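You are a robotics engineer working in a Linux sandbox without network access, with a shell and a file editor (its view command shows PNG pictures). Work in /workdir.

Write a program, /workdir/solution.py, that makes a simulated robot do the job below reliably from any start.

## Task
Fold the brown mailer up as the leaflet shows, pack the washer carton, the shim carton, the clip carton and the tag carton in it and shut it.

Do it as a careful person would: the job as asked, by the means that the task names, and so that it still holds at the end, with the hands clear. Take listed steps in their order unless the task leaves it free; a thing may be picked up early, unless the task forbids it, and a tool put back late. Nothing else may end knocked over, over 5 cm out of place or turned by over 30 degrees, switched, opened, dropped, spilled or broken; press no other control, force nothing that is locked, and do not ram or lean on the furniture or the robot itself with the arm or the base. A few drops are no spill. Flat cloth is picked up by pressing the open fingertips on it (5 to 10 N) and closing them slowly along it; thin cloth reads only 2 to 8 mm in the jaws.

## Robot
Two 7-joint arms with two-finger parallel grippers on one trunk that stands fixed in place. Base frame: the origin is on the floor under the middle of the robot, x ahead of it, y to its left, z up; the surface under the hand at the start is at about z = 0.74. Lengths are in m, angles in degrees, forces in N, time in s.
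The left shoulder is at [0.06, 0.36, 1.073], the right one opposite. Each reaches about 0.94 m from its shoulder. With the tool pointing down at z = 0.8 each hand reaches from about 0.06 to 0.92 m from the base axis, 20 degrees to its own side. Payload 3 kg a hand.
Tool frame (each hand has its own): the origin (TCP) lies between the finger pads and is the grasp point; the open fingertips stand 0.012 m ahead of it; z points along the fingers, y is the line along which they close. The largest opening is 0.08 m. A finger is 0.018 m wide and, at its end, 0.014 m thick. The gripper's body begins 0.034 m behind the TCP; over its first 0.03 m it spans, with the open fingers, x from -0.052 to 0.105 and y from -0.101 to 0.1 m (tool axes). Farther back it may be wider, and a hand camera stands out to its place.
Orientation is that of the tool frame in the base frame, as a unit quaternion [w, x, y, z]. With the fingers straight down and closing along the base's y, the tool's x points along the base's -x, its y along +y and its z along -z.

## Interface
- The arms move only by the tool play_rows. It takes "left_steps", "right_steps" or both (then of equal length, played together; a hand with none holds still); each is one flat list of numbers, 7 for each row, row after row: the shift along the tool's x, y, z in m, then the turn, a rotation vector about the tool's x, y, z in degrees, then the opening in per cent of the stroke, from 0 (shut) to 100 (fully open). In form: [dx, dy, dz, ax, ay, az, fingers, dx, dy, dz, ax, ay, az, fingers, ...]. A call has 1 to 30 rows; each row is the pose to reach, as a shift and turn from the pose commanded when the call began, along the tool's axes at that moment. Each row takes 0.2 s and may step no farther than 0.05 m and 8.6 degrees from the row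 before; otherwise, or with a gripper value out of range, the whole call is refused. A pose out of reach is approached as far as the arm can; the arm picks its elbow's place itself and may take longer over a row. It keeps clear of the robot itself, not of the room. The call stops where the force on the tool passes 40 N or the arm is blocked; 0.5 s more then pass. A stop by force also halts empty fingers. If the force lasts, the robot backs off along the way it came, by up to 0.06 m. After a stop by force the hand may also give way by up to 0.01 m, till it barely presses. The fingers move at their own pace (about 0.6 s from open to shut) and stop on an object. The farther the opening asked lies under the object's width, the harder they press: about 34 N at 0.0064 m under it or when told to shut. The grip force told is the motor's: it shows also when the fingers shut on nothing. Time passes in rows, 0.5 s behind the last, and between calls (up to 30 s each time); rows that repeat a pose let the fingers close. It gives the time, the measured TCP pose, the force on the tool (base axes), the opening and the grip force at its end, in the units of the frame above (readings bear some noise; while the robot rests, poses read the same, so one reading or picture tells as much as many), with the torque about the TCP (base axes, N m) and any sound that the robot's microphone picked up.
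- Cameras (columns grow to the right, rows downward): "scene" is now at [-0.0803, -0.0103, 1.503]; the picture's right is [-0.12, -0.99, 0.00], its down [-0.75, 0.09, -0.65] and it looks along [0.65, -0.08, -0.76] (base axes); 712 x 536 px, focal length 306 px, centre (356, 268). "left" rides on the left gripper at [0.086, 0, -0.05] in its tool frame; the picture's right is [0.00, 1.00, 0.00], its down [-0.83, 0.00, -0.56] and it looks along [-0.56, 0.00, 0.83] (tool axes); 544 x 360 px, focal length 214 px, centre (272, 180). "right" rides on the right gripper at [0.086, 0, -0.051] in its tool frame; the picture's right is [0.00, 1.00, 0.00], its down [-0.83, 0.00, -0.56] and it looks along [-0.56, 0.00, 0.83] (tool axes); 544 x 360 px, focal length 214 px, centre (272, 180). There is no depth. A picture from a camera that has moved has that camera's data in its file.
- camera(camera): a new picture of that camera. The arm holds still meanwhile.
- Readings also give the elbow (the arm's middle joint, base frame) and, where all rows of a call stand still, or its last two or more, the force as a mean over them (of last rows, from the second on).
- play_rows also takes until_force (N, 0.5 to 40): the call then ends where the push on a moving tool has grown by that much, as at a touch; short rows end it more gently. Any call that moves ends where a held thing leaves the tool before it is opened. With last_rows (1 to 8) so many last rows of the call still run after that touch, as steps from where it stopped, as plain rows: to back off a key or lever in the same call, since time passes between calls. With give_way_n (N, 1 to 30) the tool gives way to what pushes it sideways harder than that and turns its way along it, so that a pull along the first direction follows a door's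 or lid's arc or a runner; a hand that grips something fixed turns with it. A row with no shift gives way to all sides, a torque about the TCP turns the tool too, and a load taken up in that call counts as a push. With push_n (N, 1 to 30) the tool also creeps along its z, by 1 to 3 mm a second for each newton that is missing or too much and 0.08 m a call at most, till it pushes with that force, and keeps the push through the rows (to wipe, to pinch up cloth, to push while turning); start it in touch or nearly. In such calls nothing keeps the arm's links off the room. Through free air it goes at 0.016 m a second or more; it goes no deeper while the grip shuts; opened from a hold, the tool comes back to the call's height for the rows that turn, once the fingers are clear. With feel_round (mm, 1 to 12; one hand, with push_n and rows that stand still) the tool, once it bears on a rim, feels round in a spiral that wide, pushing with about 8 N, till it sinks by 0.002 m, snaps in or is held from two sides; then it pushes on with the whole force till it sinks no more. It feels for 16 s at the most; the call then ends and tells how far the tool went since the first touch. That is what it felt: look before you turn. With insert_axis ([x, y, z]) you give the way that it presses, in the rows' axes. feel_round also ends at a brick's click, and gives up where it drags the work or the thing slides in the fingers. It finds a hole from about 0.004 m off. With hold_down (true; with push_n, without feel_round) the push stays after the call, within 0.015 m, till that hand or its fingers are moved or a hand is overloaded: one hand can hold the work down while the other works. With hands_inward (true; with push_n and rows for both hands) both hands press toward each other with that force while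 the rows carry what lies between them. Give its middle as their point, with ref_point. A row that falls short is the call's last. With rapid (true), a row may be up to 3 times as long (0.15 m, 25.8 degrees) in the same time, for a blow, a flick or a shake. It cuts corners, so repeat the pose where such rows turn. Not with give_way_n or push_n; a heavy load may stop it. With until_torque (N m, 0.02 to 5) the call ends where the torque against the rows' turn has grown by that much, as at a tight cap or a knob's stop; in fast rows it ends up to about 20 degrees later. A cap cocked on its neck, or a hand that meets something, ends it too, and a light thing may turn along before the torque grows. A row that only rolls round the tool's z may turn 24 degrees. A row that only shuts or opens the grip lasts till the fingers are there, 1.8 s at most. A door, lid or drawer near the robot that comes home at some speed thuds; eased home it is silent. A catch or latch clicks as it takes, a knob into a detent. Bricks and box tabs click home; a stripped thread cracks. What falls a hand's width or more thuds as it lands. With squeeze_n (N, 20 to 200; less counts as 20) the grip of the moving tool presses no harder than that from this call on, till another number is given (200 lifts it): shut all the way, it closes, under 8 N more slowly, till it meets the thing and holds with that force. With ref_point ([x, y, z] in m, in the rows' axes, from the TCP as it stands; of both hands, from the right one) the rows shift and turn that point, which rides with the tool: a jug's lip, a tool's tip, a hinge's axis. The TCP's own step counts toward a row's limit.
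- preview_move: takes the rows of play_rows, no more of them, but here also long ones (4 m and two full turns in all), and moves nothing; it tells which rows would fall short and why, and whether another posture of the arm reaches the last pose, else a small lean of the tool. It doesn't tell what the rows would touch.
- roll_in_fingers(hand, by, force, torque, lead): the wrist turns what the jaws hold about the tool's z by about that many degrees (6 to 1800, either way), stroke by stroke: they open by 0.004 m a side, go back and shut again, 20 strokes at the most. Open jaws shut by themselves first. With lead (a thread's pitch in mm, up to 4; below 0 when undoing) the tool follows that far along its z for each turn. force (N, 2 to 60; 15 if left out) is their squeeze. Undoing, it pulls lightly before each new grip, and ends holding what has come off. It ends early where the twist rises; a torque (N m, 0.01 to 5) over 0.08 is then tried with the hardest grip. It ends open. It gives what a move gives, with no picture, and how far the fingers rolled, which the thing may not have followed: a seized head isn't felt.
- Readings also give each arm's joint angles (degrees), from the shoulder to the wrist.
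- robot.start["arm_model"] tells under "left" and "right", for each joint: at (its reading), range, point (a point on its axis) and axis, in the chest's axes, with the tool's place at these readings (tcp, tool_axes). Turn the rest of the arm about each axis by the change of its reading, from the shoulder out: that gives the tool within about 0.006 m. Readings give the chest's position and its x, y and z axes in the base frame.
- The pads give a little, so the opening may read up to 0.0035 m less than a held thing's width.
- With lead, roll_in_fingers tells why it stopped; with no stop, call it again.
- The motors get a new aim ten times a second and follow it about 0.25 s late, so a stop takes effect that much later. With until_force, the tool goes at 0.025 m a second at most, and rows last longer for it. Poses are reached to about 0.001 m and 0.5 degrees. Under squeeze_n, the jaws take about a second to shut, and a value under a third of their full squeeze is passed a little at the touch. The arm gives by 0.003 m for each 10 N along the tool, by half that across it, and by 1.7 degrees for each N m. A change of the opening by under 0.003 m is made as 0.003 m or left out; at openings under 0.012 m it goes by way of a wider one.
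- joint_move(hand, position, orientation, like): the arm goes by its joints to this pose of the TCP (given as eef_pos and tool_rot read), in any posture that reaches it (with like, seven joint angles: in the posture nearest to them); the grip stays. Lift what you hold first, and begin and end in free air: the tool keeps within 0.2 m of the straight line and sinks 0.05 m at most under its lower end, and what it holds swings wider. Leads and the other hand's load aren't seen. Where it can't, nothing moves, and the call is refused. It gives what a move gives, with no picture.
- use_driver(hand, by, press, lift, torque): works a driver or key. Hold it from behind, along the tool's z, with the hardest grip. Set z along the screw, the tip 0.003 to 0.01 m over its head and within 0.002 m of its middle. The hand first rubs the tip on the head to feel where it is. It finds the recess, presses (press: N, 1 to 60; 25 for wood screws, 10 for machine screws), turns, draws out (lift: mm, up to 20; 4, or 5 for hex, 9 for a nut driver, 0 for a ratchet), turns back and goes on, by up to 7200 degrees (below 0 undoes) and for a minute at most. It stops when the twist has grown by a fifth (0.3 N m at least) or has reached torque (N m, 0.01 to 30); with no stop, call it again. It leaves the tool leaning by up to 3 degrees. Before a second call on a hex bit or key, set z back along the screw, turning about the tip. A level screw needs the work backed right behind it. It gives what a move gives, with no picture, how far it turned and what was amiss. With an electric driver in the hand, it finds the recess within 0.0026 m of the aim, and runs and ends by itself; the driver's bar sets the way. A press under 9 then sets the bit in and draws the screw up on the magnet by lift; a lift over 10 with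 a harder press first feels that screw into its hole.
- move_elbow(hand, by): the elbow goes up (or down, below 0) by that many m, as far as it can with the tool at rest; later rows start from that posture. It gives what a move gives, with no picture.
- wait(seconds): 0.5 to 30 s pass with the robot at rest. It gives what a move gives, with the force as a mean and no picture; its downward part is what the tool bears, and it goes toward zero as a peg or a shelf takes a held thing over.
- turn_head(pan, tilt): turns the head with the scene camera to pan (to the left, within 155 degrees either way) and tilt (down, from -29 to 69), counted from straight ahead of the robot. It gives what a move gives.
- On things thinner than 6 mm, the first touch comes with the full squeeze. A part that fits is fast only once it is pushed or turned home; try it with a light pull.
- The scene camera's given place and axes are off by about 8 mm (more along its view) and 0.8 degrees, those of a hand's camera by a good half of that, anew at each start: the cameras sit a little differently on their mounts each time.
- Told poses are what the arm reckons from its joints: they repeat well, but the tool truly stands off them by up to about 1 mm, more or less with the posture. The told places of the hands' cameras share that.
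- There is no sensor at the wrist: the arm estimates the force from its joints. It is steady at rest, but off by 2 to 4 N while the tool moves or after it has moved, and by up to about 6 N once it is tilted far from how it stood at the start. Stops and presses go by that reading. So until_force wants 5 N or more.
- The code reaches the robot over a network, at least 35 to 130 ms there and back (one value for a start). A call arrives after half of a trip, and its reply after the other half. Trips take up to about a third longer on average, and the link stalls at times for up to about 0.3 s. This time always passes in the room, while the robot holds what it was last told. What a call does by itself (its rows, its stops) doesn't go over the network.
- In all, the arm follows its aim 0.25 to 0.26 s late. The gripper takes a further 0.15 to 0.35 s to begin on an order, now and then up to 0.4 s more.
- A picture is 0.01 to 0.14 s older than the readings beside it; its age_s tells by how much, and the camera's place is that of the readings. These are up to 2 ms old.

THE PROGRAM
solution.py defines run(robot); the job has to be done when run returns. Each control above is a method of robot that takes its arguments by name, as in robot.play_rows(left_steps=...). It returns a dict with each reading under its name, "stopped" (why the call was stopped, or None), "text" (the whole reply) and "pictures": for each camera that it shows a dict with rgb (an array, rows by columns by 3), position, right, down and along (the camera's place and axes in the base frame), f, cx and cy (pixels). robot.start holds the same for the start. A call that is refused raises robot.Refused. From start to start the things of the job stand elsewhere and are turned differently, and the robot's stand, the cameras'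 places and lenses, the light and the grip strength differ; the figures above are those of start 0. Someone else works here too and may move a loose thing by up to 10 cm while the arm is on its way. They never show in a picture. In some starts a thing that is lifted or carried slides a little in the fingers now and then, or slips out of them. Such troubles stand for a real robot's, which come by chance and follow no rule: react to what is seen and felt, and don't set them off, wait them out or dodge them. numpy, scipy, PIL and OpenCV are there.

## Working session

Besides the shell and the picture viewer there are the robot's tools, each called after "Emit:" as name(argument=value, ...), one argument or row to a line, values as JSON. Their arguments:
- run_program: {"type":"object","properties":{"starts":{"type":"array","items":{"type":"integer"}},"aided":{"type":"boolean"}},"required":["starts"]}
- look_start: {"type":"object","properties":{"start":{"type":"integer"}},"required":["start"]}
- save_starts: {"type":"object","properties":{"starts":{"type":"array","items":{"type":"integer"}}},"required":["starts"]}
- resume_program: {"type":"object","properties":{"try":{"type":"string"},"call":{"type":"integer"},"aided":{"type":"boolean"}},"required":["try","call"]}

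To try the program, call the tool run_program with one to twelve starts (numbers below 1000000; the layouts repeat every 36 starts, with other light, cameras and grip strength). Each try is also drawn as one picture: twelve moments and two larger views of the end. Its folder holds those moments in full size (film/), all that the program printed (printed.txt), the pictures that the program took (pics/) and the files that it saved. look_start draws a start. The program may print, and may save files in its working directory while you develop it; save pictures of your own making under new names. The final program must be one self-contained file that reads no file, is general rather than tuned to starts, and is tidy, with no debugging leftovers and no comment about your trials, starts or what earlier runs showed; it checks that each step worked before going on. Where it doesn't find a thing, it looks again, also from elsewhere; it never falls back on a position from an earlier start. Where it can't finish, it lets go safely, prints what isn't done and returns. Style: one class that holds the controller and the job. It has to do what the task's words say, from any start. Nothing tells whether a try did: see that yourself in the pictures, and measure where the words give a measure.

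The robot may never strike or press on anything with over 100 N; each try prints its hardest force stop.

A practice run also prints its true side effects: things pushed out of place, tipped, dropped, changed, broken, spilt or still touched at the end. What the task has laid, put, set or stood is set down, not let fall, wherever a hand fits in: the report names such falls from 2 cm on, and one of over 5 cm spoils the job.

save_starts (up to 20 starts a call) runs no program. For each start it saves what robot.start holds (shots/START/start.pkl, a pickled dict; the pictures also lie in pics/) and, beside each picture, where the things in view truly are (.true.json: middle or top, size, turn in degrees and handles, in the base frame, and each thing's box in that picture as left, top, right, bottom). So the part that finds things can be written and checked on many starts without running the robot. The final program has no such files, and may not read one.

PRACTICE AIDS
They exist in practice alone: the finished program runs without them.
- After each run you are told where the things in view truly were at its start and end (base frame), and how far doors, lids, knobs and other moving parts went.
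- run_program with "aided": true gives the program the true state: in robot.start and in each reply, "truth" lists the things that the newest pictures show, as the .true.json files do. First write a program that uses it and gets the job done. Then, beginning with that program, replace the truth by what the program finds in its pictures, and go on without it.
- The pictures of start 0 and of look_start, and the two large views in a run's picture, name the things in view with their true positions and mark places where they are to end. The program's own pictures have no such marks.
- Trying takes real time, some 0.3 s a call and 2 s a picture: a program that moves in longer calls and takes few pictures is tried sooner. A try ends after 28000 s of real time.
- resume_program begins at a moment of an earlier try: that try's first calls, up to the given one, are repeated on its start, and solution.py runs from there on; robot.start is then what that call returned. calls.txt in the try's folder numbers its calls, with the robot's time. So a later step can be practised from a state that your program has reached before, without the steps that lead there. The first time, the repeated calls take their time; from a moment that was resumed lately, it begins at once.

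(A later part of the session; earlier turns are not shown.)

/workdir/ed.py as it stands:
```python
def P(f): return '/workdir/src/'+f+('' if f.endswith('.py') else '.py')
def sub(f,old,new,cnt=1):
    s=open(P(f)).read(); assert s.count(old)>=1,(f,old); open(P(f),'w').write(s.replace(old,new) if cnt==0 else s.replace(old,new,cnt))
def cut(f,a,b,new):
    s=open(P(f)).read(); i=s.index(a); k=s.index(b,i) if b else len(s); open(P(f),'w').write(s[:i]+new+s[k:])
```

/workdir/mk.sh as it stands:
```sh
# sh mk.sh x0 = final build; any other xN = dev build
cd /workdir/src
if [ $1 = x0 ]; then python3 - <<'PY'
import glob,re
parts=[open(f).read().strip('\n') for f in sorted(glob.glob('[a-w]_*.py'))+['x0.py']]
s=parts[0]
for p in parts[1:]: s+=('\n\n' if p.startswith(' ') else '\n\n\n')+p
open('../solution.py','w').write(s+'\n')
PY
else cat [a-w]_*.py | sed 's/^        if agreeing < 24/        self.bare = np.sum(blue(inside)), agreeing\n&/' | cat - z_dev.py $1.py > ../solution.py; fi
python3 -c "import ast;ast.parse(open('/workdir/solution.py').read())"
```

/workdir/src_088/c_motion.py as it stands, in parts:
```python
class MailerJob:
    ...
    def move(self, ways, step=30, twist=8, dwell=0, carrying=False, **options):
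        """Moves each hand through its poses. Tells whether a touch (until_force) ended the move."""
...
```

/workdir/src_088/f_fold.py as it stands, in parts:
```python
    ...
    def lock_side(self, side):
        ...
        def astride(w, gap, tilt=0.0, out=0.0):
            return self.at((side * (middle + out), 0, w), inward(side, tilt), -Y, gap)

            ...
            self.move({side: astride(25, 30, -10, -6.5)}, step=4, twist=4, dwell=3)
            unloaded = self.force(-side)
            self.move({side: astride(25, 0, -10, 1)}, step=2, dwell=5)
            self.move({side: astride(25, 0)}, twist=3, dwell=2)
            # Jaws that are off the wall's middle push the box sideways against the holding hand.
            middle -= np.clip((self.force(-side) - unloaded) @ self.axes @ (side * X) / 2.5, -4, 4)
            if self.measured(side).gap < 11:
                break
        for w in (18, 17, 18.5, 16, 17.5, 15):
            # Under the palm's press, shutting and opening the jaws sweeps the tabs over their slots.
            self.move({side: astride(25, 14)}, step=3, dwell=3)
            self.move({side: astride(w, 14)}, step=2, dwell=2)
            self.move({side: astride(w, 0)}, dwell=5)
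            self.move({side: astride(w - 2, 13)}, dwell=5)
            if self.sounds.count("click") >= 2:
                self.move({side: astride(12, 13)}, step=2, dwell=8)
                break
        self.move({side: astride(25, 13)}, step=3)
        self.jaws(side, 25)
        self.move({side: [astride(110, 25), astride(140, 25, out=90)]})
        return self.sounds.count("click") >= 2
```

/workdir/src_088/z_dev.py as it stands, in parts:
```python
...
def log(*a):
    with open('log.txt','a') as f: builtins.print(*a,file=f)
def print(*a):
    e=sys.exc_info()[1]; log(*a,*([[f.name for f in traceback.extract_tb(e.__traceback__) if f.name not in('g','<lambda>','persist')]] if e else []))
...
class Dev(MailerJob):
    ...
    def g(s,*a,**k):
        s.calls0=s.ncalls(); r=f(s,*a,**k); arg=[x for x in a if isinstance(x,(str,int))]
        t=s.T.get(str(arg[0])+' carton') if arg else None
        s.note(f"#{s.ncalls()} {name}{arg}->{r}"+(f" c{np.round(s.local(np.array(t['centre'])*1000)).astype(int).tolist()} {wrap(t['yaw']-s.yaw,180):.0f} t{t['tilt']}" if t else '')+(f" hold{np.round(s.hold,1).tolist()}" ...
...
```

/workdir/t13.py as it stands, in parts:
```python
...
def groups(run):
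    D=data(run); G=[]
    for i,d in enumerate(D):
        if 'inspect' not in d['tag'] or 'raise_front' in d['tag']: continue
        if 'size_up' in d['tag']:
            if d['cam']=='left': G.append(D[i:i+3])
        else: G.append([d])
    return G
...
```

```bash
cd /workdir; python3 - <<'E'
from ed import *
cut('f_fold.py','        for w in (18, 17, 18.5, 16, 17.5, 15):','        self.move({side: astride(25, 13)}, step=3)','''        for w in (17, 18, 17, 18.5, 16, 17.5):
            self.move({side: astride(w, 0)}, step=2, dwell=5)
            self.move({side: astride(w - 2, 13)}, dwell=5)
            if self.sounds.count("click") >= 2:
                self.move({side: astride(12, 13)}, step=2, dwell=8)
                break
            # Under the palm's press, shutting the jaws again sweeps the tabs over their slots.
            self.move({side: astride(25, 14)}, step=3, dwell=3)
            self.move({side: astride(w, 14)}, step=2, dwell=2)
''')
E
cat > lk2.py <<'E'
import glob,re,sys
for r in sorted(sum((glob.glob(f'runs/{p}*') for p in sys.argv[1:]),[])):
    rows=[]; out=[]
    for l in open(r+'/log.txt').read().split('\n'):
        m=re.match(r'\s+#\d+ \[(.*?)\] tab u(\S+) w(\S+) tip\[(.*?)\] g(\S+) F\[(.*?)\] G(\S+) H\[(.*?)\]',l)
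        if m: rows.append([eval('['+x+']') for x in m.groups()])
        m=re.match(r'\d+ #\d+ lock_side\[(-?1)\]->(\w+)',l); sb='Setback' in l and 'lock_side' in l
        if m or sb:
            out.append(f"{m.group(2)[0] if m else 'STOP'} n{len(rows)} G{max(x[6][0] for x in rows):.0f} Fz{max(x[5][2] for x in rows)}"); rows=[]
    print(r[5:],' | '.join(out))
E
python3 lk2.py 088; sh mk.sh x2
```

```text
088_start137 T n11 G25 Fz18 | T n11 G24 Fz18
088_start138 T n15 G22 Fz16 | T n15 G22 Fz19
088_start139 T n11 G38 Fz17 | T n15 G38 Fz20
088_start140 T n15 G20 Fz17 | F n30 G20 Fz23 | F n30 G20 Fz24 | T n11 G20 Fz19
088_start141 T n19 G39 Fz18 | T n15 G39 Fz18
088_start142 T n15 G36 Fz20 | T n23 G36 Fz17
088_start143 T n15 G38 Fz18 | T n19 G38 Fz18
088_start144 T n19 G26 Fz22 | T n11 G25 Fz20
088_start145 F n30 G22 Fz22 | T n23 G22 Fz20 | T n11 G22 Fz20
088_start146 T n11 G30 Fz18 | T n11 G30 Fz19
```

Emit:
run_program(
  starts=[147,148,149,150,151,152,153,154,155,156],
  aided=true,
)

```text
start 147: the program ran to its end; ended at 588 s after 332 calls; force stops 9, the hardest at 40 N; side effects: none; picture: runs/091_start147/film.png
truly, at the start (base frame, m): brown mailer middle [0.481, -0.072, 0.741], turned -106.0 degrees; washer carton middle [0.428, 0.152, 0.749], turned -130.0 degrees; brown mailer inside top [0.484, -0.074, 0.743], turned -106.0 degrees; shim carton middle [0.676, 0.182, 0.749], turned -156.0 degrees; clip carton middle [0.451, -0.4, 0.749], turned -139.0 degrees; tag carton middle [0.694, -0.316, 0.749], turned 32.0 degrees; brown mailer right inner wall middle [0.426, -0.264, 0.741], turned to 0.0 degrees (shut 90.0, open 0.0); brown mailer right wall top middle [0.435, -0.231, 0.741], turned to 0.0 degrees (shut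 90.0, open 0.0); brown mailer right outer wall middle [0.445, -0.197, 0.741], turned to -0.0 degrees (shut 90.0, open 0.0); brown mailer right back ear middle [0.533, -0.214, 0.741], turned to 0.0 degrees (shut 90.0, open 0.0); brown mailer right front ear middle [0.361, -0.164, 0.741], turned to -0.0 degrees (shut 90.0, open 0.0); brown mailer right lid wing middle [0.623, -0.228, 0.741], turned to 0.0 degrees (shut 90.0, open 0.0); brown mailer left back ear middle [0.6, 0.019, 0.741], turned to 0.0 degrees (shut 90.0, open 0.0); brown mailer left inner wall middle [0.536, 0.119, 0.741], turned to 0.0 degrees (shut 90.0, open 0.0); brown mailer left wall top middle [0.526, 0.086, 0.741], turned to 0.0 degrees (shut 90.0, open 0.0); knurled nut middle [0.488, -0.515, 0.749], turned -90.0 degrees
truly, at the end (base frame, m): brown mailer middle [0.452, -0.094, 0.741], turned -91.0 degrees; washer carton middle [0.43, 0.232, 0.749], turned 180.0 degrees; brown mailer inside top [0.456, -0.094, 0.743], turned -91.0 degrees; shim carton middle [0.676, 0.182, 0.749], turned -156.0 degrees; clip carton middle [0.453, -0.428, 0.749], turned -180.0 degrees; tag carton middle [0.694, -0.316, 0.749], turned 32.0 degrees; brown mailer right lid wing middle [0.529, -0.206, 0.859], turned to -0.2 degrees (shut 90.0, open 0.0); brown mailer right wall top middle [0.449, -0.189, 0.804], turned to 94.0 degrees (shut 90.0, open 0.0); knurled nut middle [0.488, -0.515, 0.749], turned -90.0 degrees; brown mailer right front ear middle [0.417, -0.188, 0.772], turned to 89.5 degrees (shut 90.0, open 0.0); brown mailer right outer wall middle [0.449, -0.192, 0.773], turned to 89.6 degrees (shut 90.0, open 0.0); brown mailer right inner wall middle [0.449, -0.185, 0.773], turned to 85.4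 degrees (shut 90.0, open 0.0); brown mailer right back ear middle [0.483, -0.189, 0.772], turned to 89.5 degrees (shut 90.0, open 0.0); brown mailer tuck flap middle [0.56, -0.096, 0.939], turned to 0.0 degrees (shut 90.0, open 0.0); thick washer middle [0.488, -0.585, 0.744], turned -90.0 degrees; clamp strap middle [0.563, -0.55, 0.746], turned -90.0 degrees
truly, parts that move: brown mailer right inner wall turns from 90 (shut) to 0 (open) degrees: 0 at the start, 0 to 119 on the way, 85.4 at the end; brown mailer right wall top turns from 90 (shut) to 0 (open) degrees: 0 at the start, 0 to 99.2 on the way, 94 at the end; brown mailer right outer wall turns from 90 (shut) to 0 (open) degrees: -0 at the start, -0 to 90.4 on the way, 89.6 at the end; brown mailer right back ear turns from 90 (shut) to 0 (open) degrees: 0 at the start, -64.3 to 156.3 on the way, 89.5 at the end; brown mailer right front ear turns from 90 (shut) to 0 (open) degrees: -0 at the start, -0 to 152.3 on the way, 89.5 at the end; brown mailer right lid wing turns from 90 (shut) to 0 (open) degrees: 0 at the start, -2 to 0.1 on the way, -0.2 at the end; brown mailer left back ear turns from 90 (shut) to 0 (open) degrees: 0 at the start, -36.9 to 0.1 on the way, -30 at the end; brown mailer left inner wall turns from 90 (shut) to 0 (open) degrees: 0 at the start, 0 to 0 on the way, -0 at the end

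start 148: the program ran to its end; ended at 749 s after 426 calls; force stops 10, the hardest at 40 N; side effects: none; picture: runs/091_start148/film.png
truly, at the start (base frame, m): brown mailer middle [0.528, 0.123, 0.741], turned -104.0 degrees; washer carton middle [0.69, 0.322, 0.749], turned -43.0 degrees; brown mailer inside top [0.531, 0.122, 0.743], turned -104.0 degrees; shim carton middle [0.8, 0.296, 0.749], turned 166.0 degrees; clip carton middle [0.532, -0.225, 0.749], turned 148.0 degrees; tag carton middle [0.62, -0.138, 0.749], turned -158.0 degrees; brown mailer right lid wing middle [0.677, -0.027, 0.741], turned to 0.0 degrees (shut 90.0, open 0.0); brown mailer right back ear middle [0.586, -0.016, 0.741], turned to 0.0 degrees (shut 90.0, open 0.0); heel block middle [0.698, -0.32, 0.75], turned -90.0 degrees; knurled nut middle [0.538, -0.315, 0.749], turned -90.0 degrees; brown mailer right inner wall middle [0.481, -0.071, 0.741], turned to 0.0 degrees (shut 90.0, open 0.0); clamp strap middle [0.613, -0.35, 0.746], turned -90.0 degrees; brown mailer right wall top middle [0.489, -0.037, 0.741], turned to 0.0 degrees (shut 90.0, open 0.0); brown mailer right outer wall middle [0.497, -0.004, 0.741], turned to -0.0 degrees (shut 90.0, open 0.0); tee bolt middle [0.698, -0.385, 0.776], turned -90.0 degrees; brown mailer lid middle [0.702, 0.08, 0.741], turned to -0.0 degrees (shut 90.0, open 0.0)
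truly, at the end (base frame, m): brown mailer middle [0.495, 0.086, 0.741], turned -90.0 degrees; washer carton middle [0.753, 0.366, 0.749], turned -47.0 degrees; brown mailer inside top [0.499, 0.086, 0.743], turned -90.0 degrees; shim carton middle [0.8, 0.296, 0.749], turned 166.0 degrees; clip carton middle [0.615, -0.249, 0.749], turned -180.0 degrees; tag carton middle [0.707, -0.154, 0.749], turned -179.0 degrees; brown mailer left wall top middle [0.494, 0.222, 0.795], turned to 50.5 degrees (shut 90.0, open 0.0); brown mailer left lid wing middle [0.574, 0.196, 0.859], turned to 0.1 degrees (shut 90.0, open 0.0); brown mailer left inner wall middle [0.494, 0.191, 0.804], turned to 66.5 degrees (shut 90.0, open 0.0); thick washer middle [0.538, -0.385, 0.744], turned -90.0 degrees; knurled nut middle [0.538, -0.315, 0.749], turned -90.0 degrees; die holder middle [0.493, -0.56, 0.749], turned -90.0 degrees; brown mailer left outer wall middle [0.494, 0.203, 0.766], turned to 51.8 degrees (shut 90.0, open 0.0); brown mailer left back ear middle [0.527, 0.181, 0.772], turned to 89.2 degrees (shut 90.0, open 0.0); clamp strap middle [0.613, -0.35, 0.746], turned -90.0 degrees; brown mailer tuck flap middle [0.605, 0.086, 0.938], turned to -0.0 degrees (shut 90.0, open 0.0)
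truly, parts that move: brown mailer right lid wing turns from 90 (shut) to 0 (open) degrees: 0 at the start, -1.1 to 0.2 on the way, 0 at the end; brown mailer right back ear turns from 90 (shut) to 0 (open) degrees: 0 at the start, -66.2 to 150.7 on the way, 89.5 at the end; brown mailer right inner wall turns from 90 (shut) to 0 (open) degrees: 0 at the start, 0 to 120 on the way, 91.9 at the end; brown mailer right wall top turns from 90 (shut) to 0 (open) degrees: 0 at the start, 0 to 99.2 on the way, 87.5 at the end; brown mailer right outer wall turns from 90 (shut) to 0 (open) degrees: -0 at the start, -0.3 to 90.4 on the way, 89.6 at the end; brown mailer lid turns from 90 (shut) to 0 (open) degrees: -0 at the start, -73.4 to 3.2 on the way, -20.1 at the end; brown mailer left front ear turns from 90 (shut) to 0 (open) degrees: -0 at the start, -0 to 156.4 on the way, 88.9 at the end; brown mailer left inner wall turns from 90 (shut) to 0 (open) degrees: 0 at the start, 0 to 120.3 on the way, 66.5 at the end

start 149: the program ran to its end; ended at 936 s after 504 calls; force stops 2, the hardest at 40 N; side effects: none; picture: runs/091_start149/film.png
truly, at the start (base frame, m): brown mailer middle [0.513, 0.038, 0.741], turned -110.0 degrees; washer carton middle [0.43, 0.309, 0.749], turned -153.0 degrees; brown mailer inside top [0.517, 0.036, 0.743], turned -110.0 degrees; shim carton middle [0.552, 0.307, 0.749], turned 14.0 degrees; clip carton middle [0.512, -0.276, 0.749], turned 121.0 degrees; tag carton middle [0.604, -0.277, 0.749], turned 23.0 degrees; brown mailer right inner wall middle [0.445, -0.149, 0.741], turned to 0.0 degrees (shut 90.0, open 0.0); brown mailer right wall top middle [0.456, -0.117, 0.741], turned to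 0.0 degrees (shut 90.0, open 0.0); brown mailer right outer wall middle [0.468, -0.084, 0.741], turned to -0.0 degrees (shut 90.0, open 0.0); brown mailer left inner wall middle [0.581, 0.225, 0.741], turned to 0.0 degrees (shut 90.0, open 0.0); brown mailer right back ear middle [0.555, -0.107, 0.741], turned to 0.0 degrees (shut 90.0, open 0.0); brown mailer left wall top middle [0.569, 0.193, 0.741], turned to 0.0 degrees (shut 90.0, open 0.0); brown mailer right front ear middle [0.387, -0.045, 0.741], turned to -0.0 degrees (shut 90.0, open 0.0); brown mailer left outer wall middle [0.557, 0.16, 0.741], turned to -0.0 degrees (shut 90.0, open 0.0); brown mailer right lid wing middle [0.644, -0.128, 0.741], turned to 0.0 degrees (shut 90.0, open 0.0); brown mailer left front ear middle [0.47, 0.182, 0.741], turned to -0.0 degrees (shut 90.0, open 0.0)
truly, at the end (base frame, m): knurled nut middle [0.488, -0.415, 0.749], turned -90.0 degrees; thick washer middle [0.488, -0.485, 0.744], turned -90.0 degrees; clamp strap middle [0.563, -0.45, 0.746], turned -90.0 degrees; brown mailer right wall top middle [0.447, -0.096, 0.805], turned to 88.7 degrees (shut 90.0, open 0.0); brown mailer left wall top middle [0.449, 0.094, 0.805], turned to 85.6 degrees (shut 90.0, open 0.0); tee bolt middle [0.648, -0.485, 0.776], turned -90.0 degrees; heel block middle [0.648, -0.42, 0.75], turned -90.0 degrees; die holder middle [0.443, -0.66, 0.749], turned -90.0 degrees; brown mailer right outer wall middle [0.447, -0.1, 0.773], turned to 89.6 degrees (shut 90.0, open 0.0); brown mailer left outer wall middle [0.449, 0.097, 0.773], turned to 89.6 degrees (shut 90.0, open 0.0); brown mailer right inner wall middle [0.448, -0.092, 0.774], turned to 90.6 degrees (shut 90.0, open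 0.0); brown mailer right lid wing middle [0.449, -0.085, 0.78], turned to 98.9 degrees (shut 90.0, open 0.0); brown mailer left lid wing middle [0.451, 0.082, 0.78], turned to 100.1 degrees (shut 90.0, open 0.0); slotted bolster middle [0.589, -0.66, 0.76], turned -90.0 degrees
truly, parts that move: brown mailer right inner wall turns from 90 (shut) to 0 (open) degrees: 0 at the start, 0 to 119.9 on the way, 90.6 at the end; brown mailer right wall top turns from 90 (shut) to 0 (open) degrees: 0 at the start, 0 to 99.2 on the way, 88.7 at the end; brown mailer right outer wall turns from 90 (shut) to 0 (open) degrees: -0 at the start, -0.1 to 90.4 on the way, 89.6 at the end; brown mailer left inner wall turns from 90 (shut) to 0 (open) degrees: 0 at the start, 0 to 119.7 on the way, 93.7 at the end; brown mailer right back ear turns from 90 (shut) to 0 (open) degrees: 0 at the start, -68.3 to 155.8 on the way, 89.5 at the end; brown mailer left wall top turns from 90 (shut) to 0 (open) degrees: 0 at the start, 0 to 99.3 on the way, 85.6 at the end; brown mailer right front ear turns from 90 (shut) to 0 (open) degrees: -0 at the start, -0 to 156.6 on the way, 89.5 at the end; brown mailer left outer wall turns from 90 (shut) to 0 (open) degrees: -0 at the start, -0 to 90.4 on the way, 89.6 at the end

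start 150: the program ran to its end; ended at 799 s after 449 calls; force stops 10, the hardest at 40 N; side effects: none; picture: runs/091_start150/film.png
truly, at the start (base frame, m): brown mailer middle [0.538, 0.083, 0.741], turned -93.0 degrees; washer carton middle [0.574, 0.417, 0.749], turned 176.0 degrees; brown mailer inside top [0.542, 0.082, 0.743], turned -93.0 degrees; shim carton middle [0.66, 0.395, 0.749], turned 130.0 degrees; clip carton middle [0.629, -0.251, 0.749], turned 120.0 degrees; tag carton middle [0.704, -0.128, 0.749], turned -16.0 degrees; brown mailer right inner wall middle [0.525, -0.116, 0.741], turned to 0.0 degrees (shut 90.0, open 0.0); brown mailer right wall top middle [0.528, -0.082, 0.741], turned to 0.0 degrees (shut 90.0, open 0.0); knurled nut middle [0.538, -0.315, 0.749], turned -90.0 degrees; brown mailer right outer wall middle [0.53, -0.047, 0.741], turned to -0.0 degrees (shut 90.0, open 0.0); brown mailer right front ear middle [0.441, -0.033, 0.741], turned to -0.0 degrees (shut 90.0, open 0.0); brown mailer right back ear middle [0.619, -0.044, 0.741], turned to 0.0 degrees (shut 90.0, open 0.0); clamp strap middle [0.613, -0.35, 0.746], turned -90.0 degrees; brown mailer left inner wall middle [0.55, 0.281, 0.741], turned to 0.0 degrees (shut 90.0, open 0.0); thick washer middle [0.538, -0.385, 0.744], turned -90.0 degrees; brown mailer left wall top middle [0.548, 0.247, 0.741], turned to 0.0 degrees (shut 90.0, open 0.0)
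truly, at the end (base frame, m): brown mailer middle [0.502, 0.086, 0.741], turned -89.0 degrees; washer carton middle [0.574, 0.417, 0.749], turned 176.0 degrees; brown mailer inside top [0.506, 0.086, 0.743], turned -89.0 degrees; shim carton middle [0.671, 0.416, 0.749], turned 180.0 degrees; clip carton middle [0.63, -0.248, 0.749], turned -180.0 degrees; tag carton middle [0.711, -0.147, 0.749], turned 0.0 degrees; brown mailer left lid wing middle [0.579, 0.197, 0.859], turned to 0.6 degrees (shut 90.0, open 0.0); thick washer middle [0.538, -0.385, 0.744], turned -90.0 degrees; knurled nut middle [0.538, -0.315, 0.749], turned -90.0 degrees; brown mailer left wall top middle [0.5, 0.181, 0.806], turned to 69.6 degrees (shut 90.0, open 0.0); die holder middle [0.493, -0.56, 0.749], turned -90.0 degrees; brown mailer left outer wall middle [0.5, 0.184, 0.773], turned to 89.7 degrees (shut 90.0, open 0.0); brown mailer left inner wall middle [0.5, 0.176, 0.776], turned to 107.0 degrees (shut 90.0, open 0.0); brown mailer left back ear middle [0.533, 0.181, 0.772], turned to 89.5 degrees (shut 90.0, open 0.0); clamp strap middle [0.613, -0.35, 0.746], turned -90.0 degrees; brown mailer tuck flap middle [0.61, 0.088, 0.939], turned to 0.0 degrees (shut 90.0, open 0.0)
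truly, parts that move: brown mailer right inner wall turns from 90 (shut) to 0 (open) degrees: 0 at the start, 0 to 119.4 on the way, 91.5 at the end; brown mailer right wall top turns from 90 (shut) to 0 (open) degrees: 0 at the start, 0 to 99 on the way, 87.8 at the end; brown mailer right outer wall turns from 90 (shut) to 0 (open) degrees: -0 at the start, -0.2 to 90.4 on the way, 89.6 at the end; brown mailer right front ear turns from 90 (shut) to 0 (open) degrees: -0 at the start, -0 to 152.1 on the way, 89.5 at the end; brown mailer right back ear turns from 90 (shut) to 0 (open) degrees: 0 at the start, -68.3 to 152.4 on the way, 89.5 at the end; brown mailer left inner wall turns from 90 (shut) to 0 (open) degrees: 0 at the start, 0 to 120 on the way, 107 at the end; brown mailer left wall top turns from 90 (shut) to 0 (open) degrees: 0 at the start, 0 to 99.2 on the way, 69.6 at the end; brown mailer right lid wing turns from 90 (shut) to 0 (open) degrees: 0 at the start, -0.9 to 0.6 on the way, 0.6 at the end

start 151: the program ran to its end; ended at 792 s after 421 calls; force stops 0; side effects: none; picture: runs/091_start151/film.png
truly, at the start (base frame, m): brown mailer middle [0.518, -0.025, 0.741], turned -111.0 degrees; washer carton middle [0.465, 0.27, 0.749], turned 151.0 degrees; brown mailer inside top [0.522, -0.026, 0.743], turned -111.0 degrees; shim carton middle [0.555, 0.292, 0.749], turned -22.0 degrees; clip carton middle [0.397, -0.309, 0.749], turned -82.0 degrees; tag carton middle [0.709, -0.278, 0.749], turned 77.0 degrees; brown mailer right inner wall middle [0.448, -0.211, 0.741], turned to 0.0 degrees (shut 90.0, open 0.0); brown mailer right wall top middle [0.46, -0.179, 0.741], turned to 0.0 degrees (shut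 90.0, open 0.0); brown mailer right back ear middle [0.559, -0.17, 0.741], turned to 0.0 degrees (shut 90.0, open 0.0); brown mailer right outer wall middle [0.472, -0.146, 0.741], turned to -0.0 degrees (shut 90.0, open 0.0); brown mailer right lid wing middle [0.648, -0.192, 0.741], turned to 0.0 degrees (shut 90.0, open 0.0); knurled nut middle [0.488, -0.415, 0.749], turned -90.0 degrees; brown mailer right front ear middle [0.392, -0.107, 0.741], turned to -0.0 degrees (shut 90.0, open 0.0); clamp strap middle [0.563, -0.45, 0.746], turned -90.0 degrees; brown mailer back wall middle [0.603, -0.057, 0.741], turned to -0.0 degrees (shut 90.0, open 0.0); heel block middle [0.648, -0.42, 0.75], turned -90.0 degrees
truly, at the end (base frame, m): knurled nut middle [0.488, -0.415, 0.749], turned -90.0 degrees; thick washer middle [0.488, -0.485, 0.744], turned -90.0 degrees; clamp strap middle [0.563, -0.45, 0.746], turned -90.0 degrees; brown mailer right wall top middle [0.447, -0.096, 0.805], turned to 89.3 degrees (shut 90.0, open 0.0); brown mailer left wall top middle [0.446, 0.094, 0.805], turned to 87.9 degrees (shut 90.0, open 0.0); tee bolt middle [0.648, -0.485, 0.776], turned -90.0 degrees; die holder middle [0.443, -0.66, 0.749], turned -90.0 degrees; heel block middle [0.648, -0.42, 0.75], turned -90.0 degrees; brown mailer right outer wall middle [0.447, -0.1, 0.773], turned to 89.6 degrees (shut 90.0, open 0.0); brown mailer left outer wall middle [0.446, 0.097, 0.773], turned to 89.6 degrees (shut 90.0, open 0.0); brown mailer right inner wall middle [0.447, -0.093, 0.774], turned to 90.0 degrees (shut 90.0, open 0.0); brown mailer left inner wall middle [0.446, 0.09, 0.774], turned to 91.4 degrees (shut 90.0, open 0.0); brown mailer right lid wing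 middle [0.448, -0.084, 0.78], turned to 99.3 degrees (shut 90.0, open 0.0); brown mailer left lid wing middle [0.448, 0.082, 0.78], turned to 99.0 degrees (shut 90.0, open 0.0); slotted bolster middle [0.589, -0.66, 0.76], turned -90.0 degrees
truly, parts that move: brown mailer right inner wall turns from 90 (shut) to 0 (open) degrees: 0 at the start, 0 to 110.7 on the way, 90 at the end; brown mailer right wall top turns from 90 (shut) to 0 (open) degrees: 0 at the start, 0 to 99.3 on the way, 89.3 at the end; brown mailer right back ear turns from 90 (shut) to 0 (open) degrees: 0 at the start, -66.2 to 157.9 on the way, 89.5 at the end; brown mailer right outer wall turns from 90 (shut) to 0 (open) degrees: -0 at the start, -0 to 90.4 on the way, 89.6 at the end; brown mailer right lid wing turns from 90 (shut) to 0 (open) degrees: 0 at the start, -9.2 to 172 on the way, 99.3 at the end; brown mailer right front ear turns from 90 (shut) to 0 (open) degrees: -0 at the start, -0 to 153.9 on the way, 89.5 at the end; brown mailer back wall turns from 90 (shut) to 0 (open) degrees: -0 at the start, -0.7 to 95 on the way, 89.9 at the end; brown mailer front wall turns from 90 (shut) to 0 (open) degrees: 0 at the start, 0 to 124.6 on the way, 89.8 at the end

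start 152: the program ran to its end; ended at 871 s after 464 calls; force stops 1, the hardest at 40 N; side effects: none; picture: runs/091_start152/film.png
truly, at the start (base frame, m): brown mailer middle [0.537, 0.053, 0.741], turned -68.0 degrees; washer carton middle [0.687, 0.337, 0.749], turned -144.0 degrees; brown mailer inside top [0.54, 0.054, 0.743], turned -68.0 degrees; shim carton middle [0.503, 0.364, 0.749], turned 20.0 degrees; clip carton middle [0.443, -0.171, 0.749], turned -85.0 degrees; tag carton middle [0.53, -0.23, 0.749], turned -154.0 degrees; brown mailer right inner wall middle [0.61, -0.132, 0.741], turned to 0.0 degrees (shut 90.0, open 0.0); brown mailer right wall top middle [0.598, -0.1, 0.741], turned to 0.0 degrees (shut 90.0, open 0.0); brown mailer left inner wall middle [0.463, 0.238, 0.741], turned to 0.0 degrees (shut 90.0, open 0.0); brown mailer left wall top middle [0.475, 0.206, 0.741], turned to 0.0 degrees (shut 90.0, open 0.0); brown mailer right outer wall middle [0.585, -0.068, 0.741], turned to -0.0 degrees (shut 90.0, open 0.0); brown mailer left outer wall middle [0.488, 0.174, 0.741], turned to -0.0 degrees (shut 90.0, open 0.0); brown mailer left back ear middle [0.574, 0.198, 0.741], turned to 0.0 degrees (shut 90.0, open 0.0); knurled nut middle [0.538, -0.315, 0.749], turned -90.0 degrees; brown mailer right front ear middle [0.499, -0.093, 0.741], turned to -0.0 degrees (shut 90.0, open 0.0); heel block middle [0.698, -0.32, 0.75], turned -90.0 degrees
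truly, at the end (base frame, m): thick washer middle [0.538, -0.385, 0.744], turned -90.0 degrees; knurled nut middle [0.538, -0.315, 0.749], turned -90.0 degrees; brown mailer left wall top middle [0.5, 0.18, 0.805], turned to 89.2 degrees (shut 90.0, open 0.0); die holder middle [0.493, -0.56, 0.749], turned -90.0 degrees; brown mailer left outer wall middle [0.5, 0.183, 0.773], turned to 89.6 degrees (shut 90.0, open 0.0); brown mailer left inner wall middle [0.501, 0.176, 0.774], turned to 90.1 degrees (shut 90.0, open 0.0); brown mailer left lid wing middle [0.502, 0.167, 0.78], turned to 99.8 degrees (shut 90.0, open 0.0); clamp strap middle [0.613, -0.35, 0.746], turned -90.0 degrees; brown mailer lid middle [0.504, 0.084, 0.803], turned to 91.5 degrees (shut 90.0, open 0.0); brown mailer front wall middle [0.443, 0.083, 0.773], turned to 89.9 degrees (shut 90.0, open 0.0); slotted bolster middle [0.639, -0.56, 0.76], turned -90.0 degrees; tee bolt middle [0.698, -0.385, 0.776], turned -90.0 degrees; heel block middle [0.698, -0.32, 0.75], turned -90.0 degrees
truly, parts that move: brown mailer right inner wall turns from 90 (shut) to 0 (open) degrees: 0 at the start, 0 to 110.7 on the way, 90.5 at the end; brown mailer right wall top turns from 90 (shut) to 0 (open) degrees: 0 at the start, 0 to 99.1 on the way, 88.9 at the end; brown mailer left inner wall turns from 90 (shut) to 0 (open) degrees: 0 at the start, 0 to 118.1 on the way, 90.1 at the end; brown mailer left wall top turns from 90 (shut) to 0 (open) degrees: 0 at the start, 0 to 99.4 on the way, 89.2 at the end; brown mailer right outer wall turns from 90 (shut) to 0 (open) degrees: -0 at the start, -0 to 90.4 on the way, 89.6 at the end; brown mailer left outer wall turns from 90 (shut) to 0 (open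) degrees: -0 at the start, -0.7 to 90.4 on the way, 89.6 at the end; brown mailer left back ear turns from 90 (shut) to 0 (open) degrees: 0 at the start, -35.4 to 153.4 on the way, 89.5 at the end; brown mailer right front ear turns from 90 (shut) to 0 (open) degrees: -0 at the start, -0 to 154.6 on the way, 89.5 at the end

start 153: the program ran to its end; ended at 990 s after 524 calls; force stops 4, the hardest at 40 N; side effects: none; picture: runs/091_start153/film.png
truly, at the start (base frame, m): brown mailer middle [0.565, -0.026, 0.741], turned -96.0 degrees; washer carton middle [0.585, 0.307, 0.749], turned 127.0 degrees; brown mailer inside top [0.569, -0.027, 0.743], turned -96.0 degrees; shim carton middle [0.672, 0.283, 0.749], turned -81.0 degrees; clip carton middle [0.752, -0.299, 0.749], turned -58.0 degrees; tag carton middle [0.586, -0.351, 0.749], turned 4.0 degrees; brown mailer left inner wall middle [0.586, 0.172, 0.741], turned to 0.0 degrees (shut 90.0, open 0.0); brown mailer left wall top middle [0.582, 0.138, 0.741], turned to 0.0 degrees (shut 90.0, open 0.0); brown mailer left front ear middle [0.489, 0.103, 0.741], turned to -0.0 degrees (shut 90.0, open 0.0); brown mailer left outer wall middle [0.579, 0.103, 0.741], turned to -0.0 degrees (shut 90.0, open 0.0); brown mailer left back ear middle [0.667, 0.085, 0.741], turned to 0.0 degrees (shut 90.0, open 0.0); brown mailer front wall middle [0.476, -0.017, 0.741], turned to 0.0 degrees (shut 90.0, open 0.0); brown mailer right inner wall middle [0.545, -0.224, 0.741], turned to 0.0 degrees (shut 90.0, open 0.0); brown mailer right wall top middle [0.549, -0.19, 0.741], turned to 0.0 degrees (shut 90.0, open 0.0); brown mailer right outer wall middle [0.552, -0.156, 0.741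], turned to -0.0 degrees (shut 90.0, open 0.0); brown mailer right front ear middle [0.464, -0.138, 0.741], turned to -0.0 degrees (shut 90.0, open 0.0)
truly, at the end (base frame, m): knurled nut middle [0.588, -0.415, 0.749], turned -90.0 degrees; thick washer middle [0.588, -0.485, 0.744], turned -90.0 degrees; clamp strap middle [0.663, -0.45, 0.746], turned -90.0 degrees; brown mailer left wall top middle [0.548, 0.097, 0.805], turned to 85.4 degrees (shut 90.0, open 0.0); brown mailer right wall top middle [0.55, -0.094, 0.805], turned to 87.1 degrees (shut 90.0, open 0.0); die holder middle [0.543, -0.66, 0.749], turned -90.0 degrees; brown mailer left outer wall middle [0.548, 0.1, 0.773], turned to 89.6 degrees (shut 90.0, open 0.0); brown mailer right outer wall middle [0.55, -0.097, 0.773], turned to 89.6 degrees (shut 90.0, open 0.0); brown mailer left inner wall middle [0.548, 0.093, 0.774], turned to 93.9 degrees (shut 90.0, open 0.0); brown mailer right inner wall middle [0.55, -0.09, 0.774], turned to 92.2 degrees (shut 90.0, open 0.0); brown mailer left lid wing middle [0.55, 0.084, 0.78], turned to 100.2 degrees (shut 90.0, open 0.0)
truly, parts that move: brown mailer left inner wall turns from 90 (shut) to 0 (open) degrees: 0 at the start, 0 to 119.5 on the way, 93.9 at the end; brown mailer left wall top turns from 90 (shut) to 0 (open) degrees: 0 at the start, 0 to 99.2 on the way, 85.4 at the end; brown mailer left front ear turns from 90 (shut) to 0 (open) degrees: -0 at the start, -0 to 151.9 on the way, 89.5 at the end; brown mailer left outer wall turns from 90 (shut) to 0 (open) degrees: -0 at the start, -0.2 to 90.4 on the way, 89.6 at the end; brown mailer left back ear turns from 90 (shut) to 0 (open) degrees: 0 at the start, -38.9 to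 151.7 on the way, 89.5 at the end; brown mailer front wall turns from 90 (shut) to 0 (open) degrees: 0 at the start, 0 to 125.5 on the way, 90.2 at the end; brown mailer right inner wall turns from 90 (shut) to 0 (open) degrees: 0 at the start, 0 to 119.3 on the way, 92.2 at the end; brown mailer right wall top turns from 90 (shut) to 0 (open) degrees: 0 at the start, 0 to 99.1 on the way, 87.1 at the end

start 154: the program ran to its end; ended at 1126 s after 598 calls; force stops 7, the hardest at 40 N; side effects: none; picture: runs/091_start154/film.png
truly, at the start (base frame, m): brown mailer middle [0.598, 0.018, 0.741], turned -128.0 degrees; washer carton middle [0.669, 0.296, 0.749], turned -133.0 degrees; brown mailer inside top [0.601, 0.016, 0.743], turned -128.0 degrees; shim carton middle [0.548, 0.31, 0.749], turned 143.0 degrees; clip carton middle [0.732, -0.279, 0.749], turned -149.0 degrees; tag carton middle [0.586, -0.326, 0.749], turned 90.0 degrees; brown mailer left front ear middle [0.603, 0.169, 0.741], turned to -0.0 degrees (shut 90.0, open 0.0); brown mailer front wall middle [0.527, 0.074, 0.741], turned to 0.0 degrees (shut 90.0, open 0.0); brown mailer left outer wall middle [0.678, 0.121, 0.741], turned to -0.0 degrees (shut 90.0, open 0.0); brown mailer left wall top middle [0.7, 0.148, 0.741], turned to 0.0 degrees (shut 90.0, open 0.0); brown mailer left inner wall middle [0.721, 0.175, 0.741], turned to 0.0 degrees (shut 90.0, open 0.0); brown mailer right lid wing middle [0.671, -0.18, 0.741], turned to 0.0 degrees (shut 90.0, open 0.0); brown mailer right front ear middle [0.453, -0.022, 0.741], turned to -0.0 degrees (shut 90.0, open 0.0); brown mailer right back ear middle [0.593, -0.132, 0.741], turned to 0.0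 degrees (shut 90.0, open 0.0); knurled nut middle [0.588, -0.415, 0.749], turned -90.0 degrees; brown mailer left back ear middle [0.743, 0.058, 0.741], turned to 0.0 degrees (shut 90.0, open 0.0)
truly, at the end (base frame, m): knurled nut middle [0.588, -0.415, 0.749], turned -90.0 degrees; thick washer middle [0.588, -0.485, 0.744], turned -90.0 degrees; clamp strap middle [0.663, -0.45, 0.746], turned -90.0 degrees; brown mailer left wall top middle [0.557, 0.1, 0.805], turned to 84.3 degrees (shut 90.0, open 0.0); die holder middle [0.543, -0.66, 0.749], turned -90.0 degrees; brown mailer right wall top middle [0.557, -0.091, 0.805], turned to 85.2 degrees (shut 90.0, open 0.0); brown mailer left outer wall middle [0.557, 0.103, 0.773], turned to 89.6 degrees (shut 90.0, open 0.0); brown mailer left inner wall middle [0.557, 0.096, 0.774], turned to 95.0 degrees (shut 90.0, open 0.0); brown mailer right outer wall middle [0.557, -0.094, 0.773], turned to 89.6 degrees (shut 90.0, open 0.0); brown mailer left lid wing middle [0.559, 0.088, 0.78], turned to 99.7 degrees (shut 90.0, open 0.0)
truly, parts that move: brown mailer left front ear turns from 90 (shut) to 0 (open) degrees: -0 at the start, -0 to 151.4 on the way, 89.5 at the end; brown mailer front wall turns from 90 (shut) to 0 (open) degrees: 0 at the start, 0 to 126.1 on the way, 89.8 at the end; brown mailer left outer wall turns from 90 (shut) to 0 (open) degrees: -0 at the start, -0 to 90.4 on the way, 89.6 at the end; brown mailer left wall top turns from 90 (shut) to 0 (open) degrees: 0 at the start, 0 to 99.1 on the way, 84.3 at the end; brown mailer left inner wall turns from 90 (shut) to 0 (open) degrees: 0 at the start, 0 to 119.1 on the way, 95 at the end; brown mailer right lid wing turns from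 90 (shut) to 0 (open) degrees: 0 at the start, -7.9 to 169.3 on the way, 98.3 at the end; brown mailer right front ear turns from 90 (shut) to 0 (open) degrees: -0 at the start, -0 to 149.8 on the way, 89.5 at the end; brown mailer right back ear turns from 90 (shut) to 0 (open) degrees: 0 at the start, -71.2 to 150.2 on the way, 89.5 at the end

start 155: the program ran to its end; ended at 1069 s after 604 calls; force stops 4, the hardest at 40 N; side effects: none; picture: runs/091_start155/film.png
truly, at the start (base frame, m): brown mailer middle [0.465, 0.003, 0.741], turned -100.0 degrees; washer carton middle [0.451, 0.306, 0.749], turned -93.0 degrees; brown mailer inside top [0.469, 0.002, 0.743], turned -100.0 degrees; shim carton middle [0.578, 0.299, 0.749], turned 24.0 degrees; clip carton middle [0.627, -0.3, 0.749], turned -167.0 degrees; tag carton middle [0.417, -0.308, 0.749], turned -77.0 degrees; brown mailer right lid wing middle [0.624, -0.137, 0.741], turned to 0.0 degrees (shut 90.0, open 0.0); brown mailer left inner wall middle [0.5, 0.199, 0.741], turned to 0.0 degrees (shut 90.0, open 0.0); brown mailer right back ear middle [0.532, -0.132, 0.741], turned to 0.0 degrees (shut 90.0, open 0.0); brown mailer left wall top middle [0.494, 0.165, 0.741], turned to 0.0 degrees (shut 90.0, open 0.0); brown mailer left outer wall middle [0.488, 0.131, 0.741], turned to -0.0 degrees (shut 90.0, open 0.0); brown mailer right inner wall middle [0.431, -0.193, 0.741], turned to 0.0 degrees (shut 90.0, open 0.0); brown mailer left front ear middle [0.398, 0.137, 0.741], turned to -0.0 degrees (shut 90.0, open 0.0); brown mailer right wall top middle [0.437, -0.16, 0.741], turned to 0.0 degrees (shut 90.0, open 0.0); heel block middle [0.648, -0.42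, 0.75], turned -90.0 degrees; brown mailer right outer wall middle [0.443, -0.125, 0.741], turned to -0.0 degrees (shut 90.0, open 0.0)
truly, at the end (base frame, m): knurled nut middle [0.488, -0.415, 0.749], turned -90.0 degrees; thick washer middle [0.488, -0.485, 0.744], turned -90.0 degrees; clamp strap middle [0.563, -0.45, 0.746], turned -90.0 degrees; brown mailer left wall top middle [0.447, 0.098, 0.805], turned to 85.6 degrees (shut 90.0, open 0.0); brown mailer right wall top middle [0.451, -0.092, 0.805], turned to 86.9 degrees (shut 90.0, open 0.0); tee bolt middle [0.648, -0.485, 0.776], turned -90.0 degrees; heel block middle [0.648, -0.42, 0.75], turned -90.0 degrees; die holder middle [0.443, -0.66, 0.749], turned -90.0 degrees; brown mailer left outer wall middle [0.447, 0.102, 0.773], turned to 89.6 degrees (shut 90.0, open 0.0); brown mailer left inner wall middle [0.447, 0.094, 0.774], turned to 93.7 degrees (shut 90.0, open 0.0); brown mailer right outer wall middle [0.451, -0.095, 0.773], turned to 89.6 degrees (shut 90.0, open 0.0); brown mailer left lid wing middle [0.448, 0.086, 0.78], turned to 100.4 degrees (shut 90.0, open 0.0); brown mailer right inner wall middle [0.451, -0.088, 0.774], turned to 92.4 degrees (shut 90.0, open 0.0); brown mailer right lid wing middle [0.452, -0.08, 0.78], turned to 99.0 degrees (shut 90.0, open 0.0); slotted bolster middle [0.589, -0.66, 0.76], turned -90.0 degrees
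truly, parts that move: brown mailer right lid wing turns from 90 (shut) to 0 (open) degrees: 0 at the start, -12.4 to 168.6 on the way, 99 at the end; brown mailer left inner wall turns from 90 (shut) to 0 (open) degrees: 0 at the start, 0 to 119.8 on the way, 93.7 at the end; brown mailer right back ear turns from 90 (shut) to 0 (open) degrees: 0 at the start, -66.6 to 155.7 on the way, 89.5 at the end; brown mailer left wall top turns from 90 (shut) to 0 (open) degrees: 0 at the start, -0.1 to 99.1 on the way, 85.6 at the end; brown mailer left outer wall turns from 90 (shut) to 0 (open) degrees: -0 at the start, -0.7 to 90.4 on the way, 89.6 at the end; brown mailer right inner wall turns from 90 (shut) to 0 (open) degrees: 0 at the start, 0 to 119.5 on the way, 92.4 at the end; brown mailer left front ear turns from 90 (shut) to 0 (open) degrees: -0 at the start, -0 to 152.5 on the way, 89.5 at the end; brown mailer right wall top turns from 90 (shut) to 0 (open) degrees: 0 at the start, 0 to 99.4 on the way, 86.9 at the end

start 156: the program ran to its end; ended at 876 s after 447 calls; force stops 0; side effects: none; picture: runs/091_start156/film.png
truly, at the start (base frame, m): brown mailer middle [0.6, 0.134, 0.741], turned -138.0 degrees; washer carton middle [0.493, 0.353, 0.749], turned -142.0 degrees; brown mailer inside top [0.603, 0.131, 0.743], turned -138.0 degrees; shim carton middle [0.636, 0.397, 0.749], turned -179.0 degrees; clip carton middle [0.782, -0.192, 0.749], turned -172.0 degrees; tag carton middle [0.65, -0.228, 0.749], turned 39.0 degrees; brown mailer left front ear middle [0.63, 0.281, 0.741], turned to -0.0 degrees (shut 90.0, open 0.0); brown mailer right lid wing middle [0.639, -0.074, 0.741], turned to 0.0 degrees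 (shut 90.0, open 0.0); brown mailer front wall middle [0.54, 0.201, 0.741], turned to 0.0 degrees (shut 90.0, open 0.0); brown mailer left outer wall middle [0.697, 0.221, 0.741], turned to -0.0 degrees (shut 90.0, open 0.0); brown mailer right back ear middle [0.57, -0.014, 0.741], turned to 0.0 degrees (shut 90.0, open 0.0); brown mailer tuck flap middle [0.777, -0.063, 0.741], turned to -0.0 degrees (shut 90.0, open 0.0); brown mailer left wall top middle [0.723, 0.244, 0.741], turned to 0.0 degrees (shut 90.0, open 0.0); heel block middle [0.698, -0.32, 0.75], turned -90.0 degrees; brown mailer lid middle [0.72, 0.0, 0.741], turned to -0.0 degrees (shut 90.0, open 0.0); brown mailer left inner wall middle [0.748, 0.267, 0.741], turned to 0.0 degrees (shut 90.0, open 0.0)
truly, at the end (base frame, m): thick washer middle [0.538, -0.385, 0.744], turned -90.0 degrees; brown mailer left wall top middle [0.499, 0.185, 0.805], turned to 88.7 degrees (shut 90.0, open 0.0); knurled nut middle [0.538, -0.315, 0.749], turned -90.0 degrees; die holder middle [0.493, -0.56, 0.749], turned -90.0 degrees; brown mailer left outer wall middle [0.499, 0.188, 0.773], turned to 89.6 degrees (shut 90.0, open 0.0); brown mailer left inner wall middle [0.5, 0.181, 0.774], turned to 90.6 degrees (shut 90.0, open 0.0); brown mailer left lid wing middle [0.502, 0.173, 0.78], turned to 99.2 degrees (shut 90.0, open 0.0); clamp strap middle [0.613, -0.35, 0.746], turned -90.0 degrees; brown mailer lid middle [0.507, 0.09, 0.803], turned to 91.5 degrees (shut 90.0, open 0.0); brown mailer front wall middle [0.446, 0.086, 0.773], turned to 89.7 degrees (shut 90.0, open 0.0); slotted bolster middle [0.639, -0.56, 0.76], turned -90.0 degrees; tee bolt middle [0.698, -0.385, 0.776], turned -90.0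 degrees; heel block middle [0.698, -0.32, 0.75], turned -90.0 degrees
truly, parts that move: brown mailer left front ear turns from 90 (shut) to 0 (open) degrees: -0 at the start, -0 to 151.5 on the way, 89.6 at the end; brown mailer right lid wing turns from 90 (shut) to 0 (open) degrees: 0 at the start, -10.1 to 168.4 on the way, 99.8 at the end; brown mailer front wall turns from 90 (shut) to 0 (open) degrees: 0 at the start, 0 to 124.4 on the way, 89.7 at the end; brown mailer left outer wall turns from 90 (shut) to 0 (open) degrees: -0 at the start, -0.5 to 90.4 on the way, 89.6 at the end; brown mailer right back ear turns from 90 (shut) to 0 (open) degrees: 0 at the start, -63 to 156.5 on the way, 89.5 at the end; brown mailer tuck flap turns from 90 (shut) to 0 (open) degrees: -0 at the start, -0 to 112.9 on the way, 88 at the end; brown mailer left wall top turns from 90 (shut) to 0 (open) degrees: 0 at the start, 0 to 99.3 on the way, 88.7 at the end; brown mailer lid turns from 90 (shut) to 0 (open) degrees: -0 at the start, -73 to 91.5 on the way, 91.5 at the end
```

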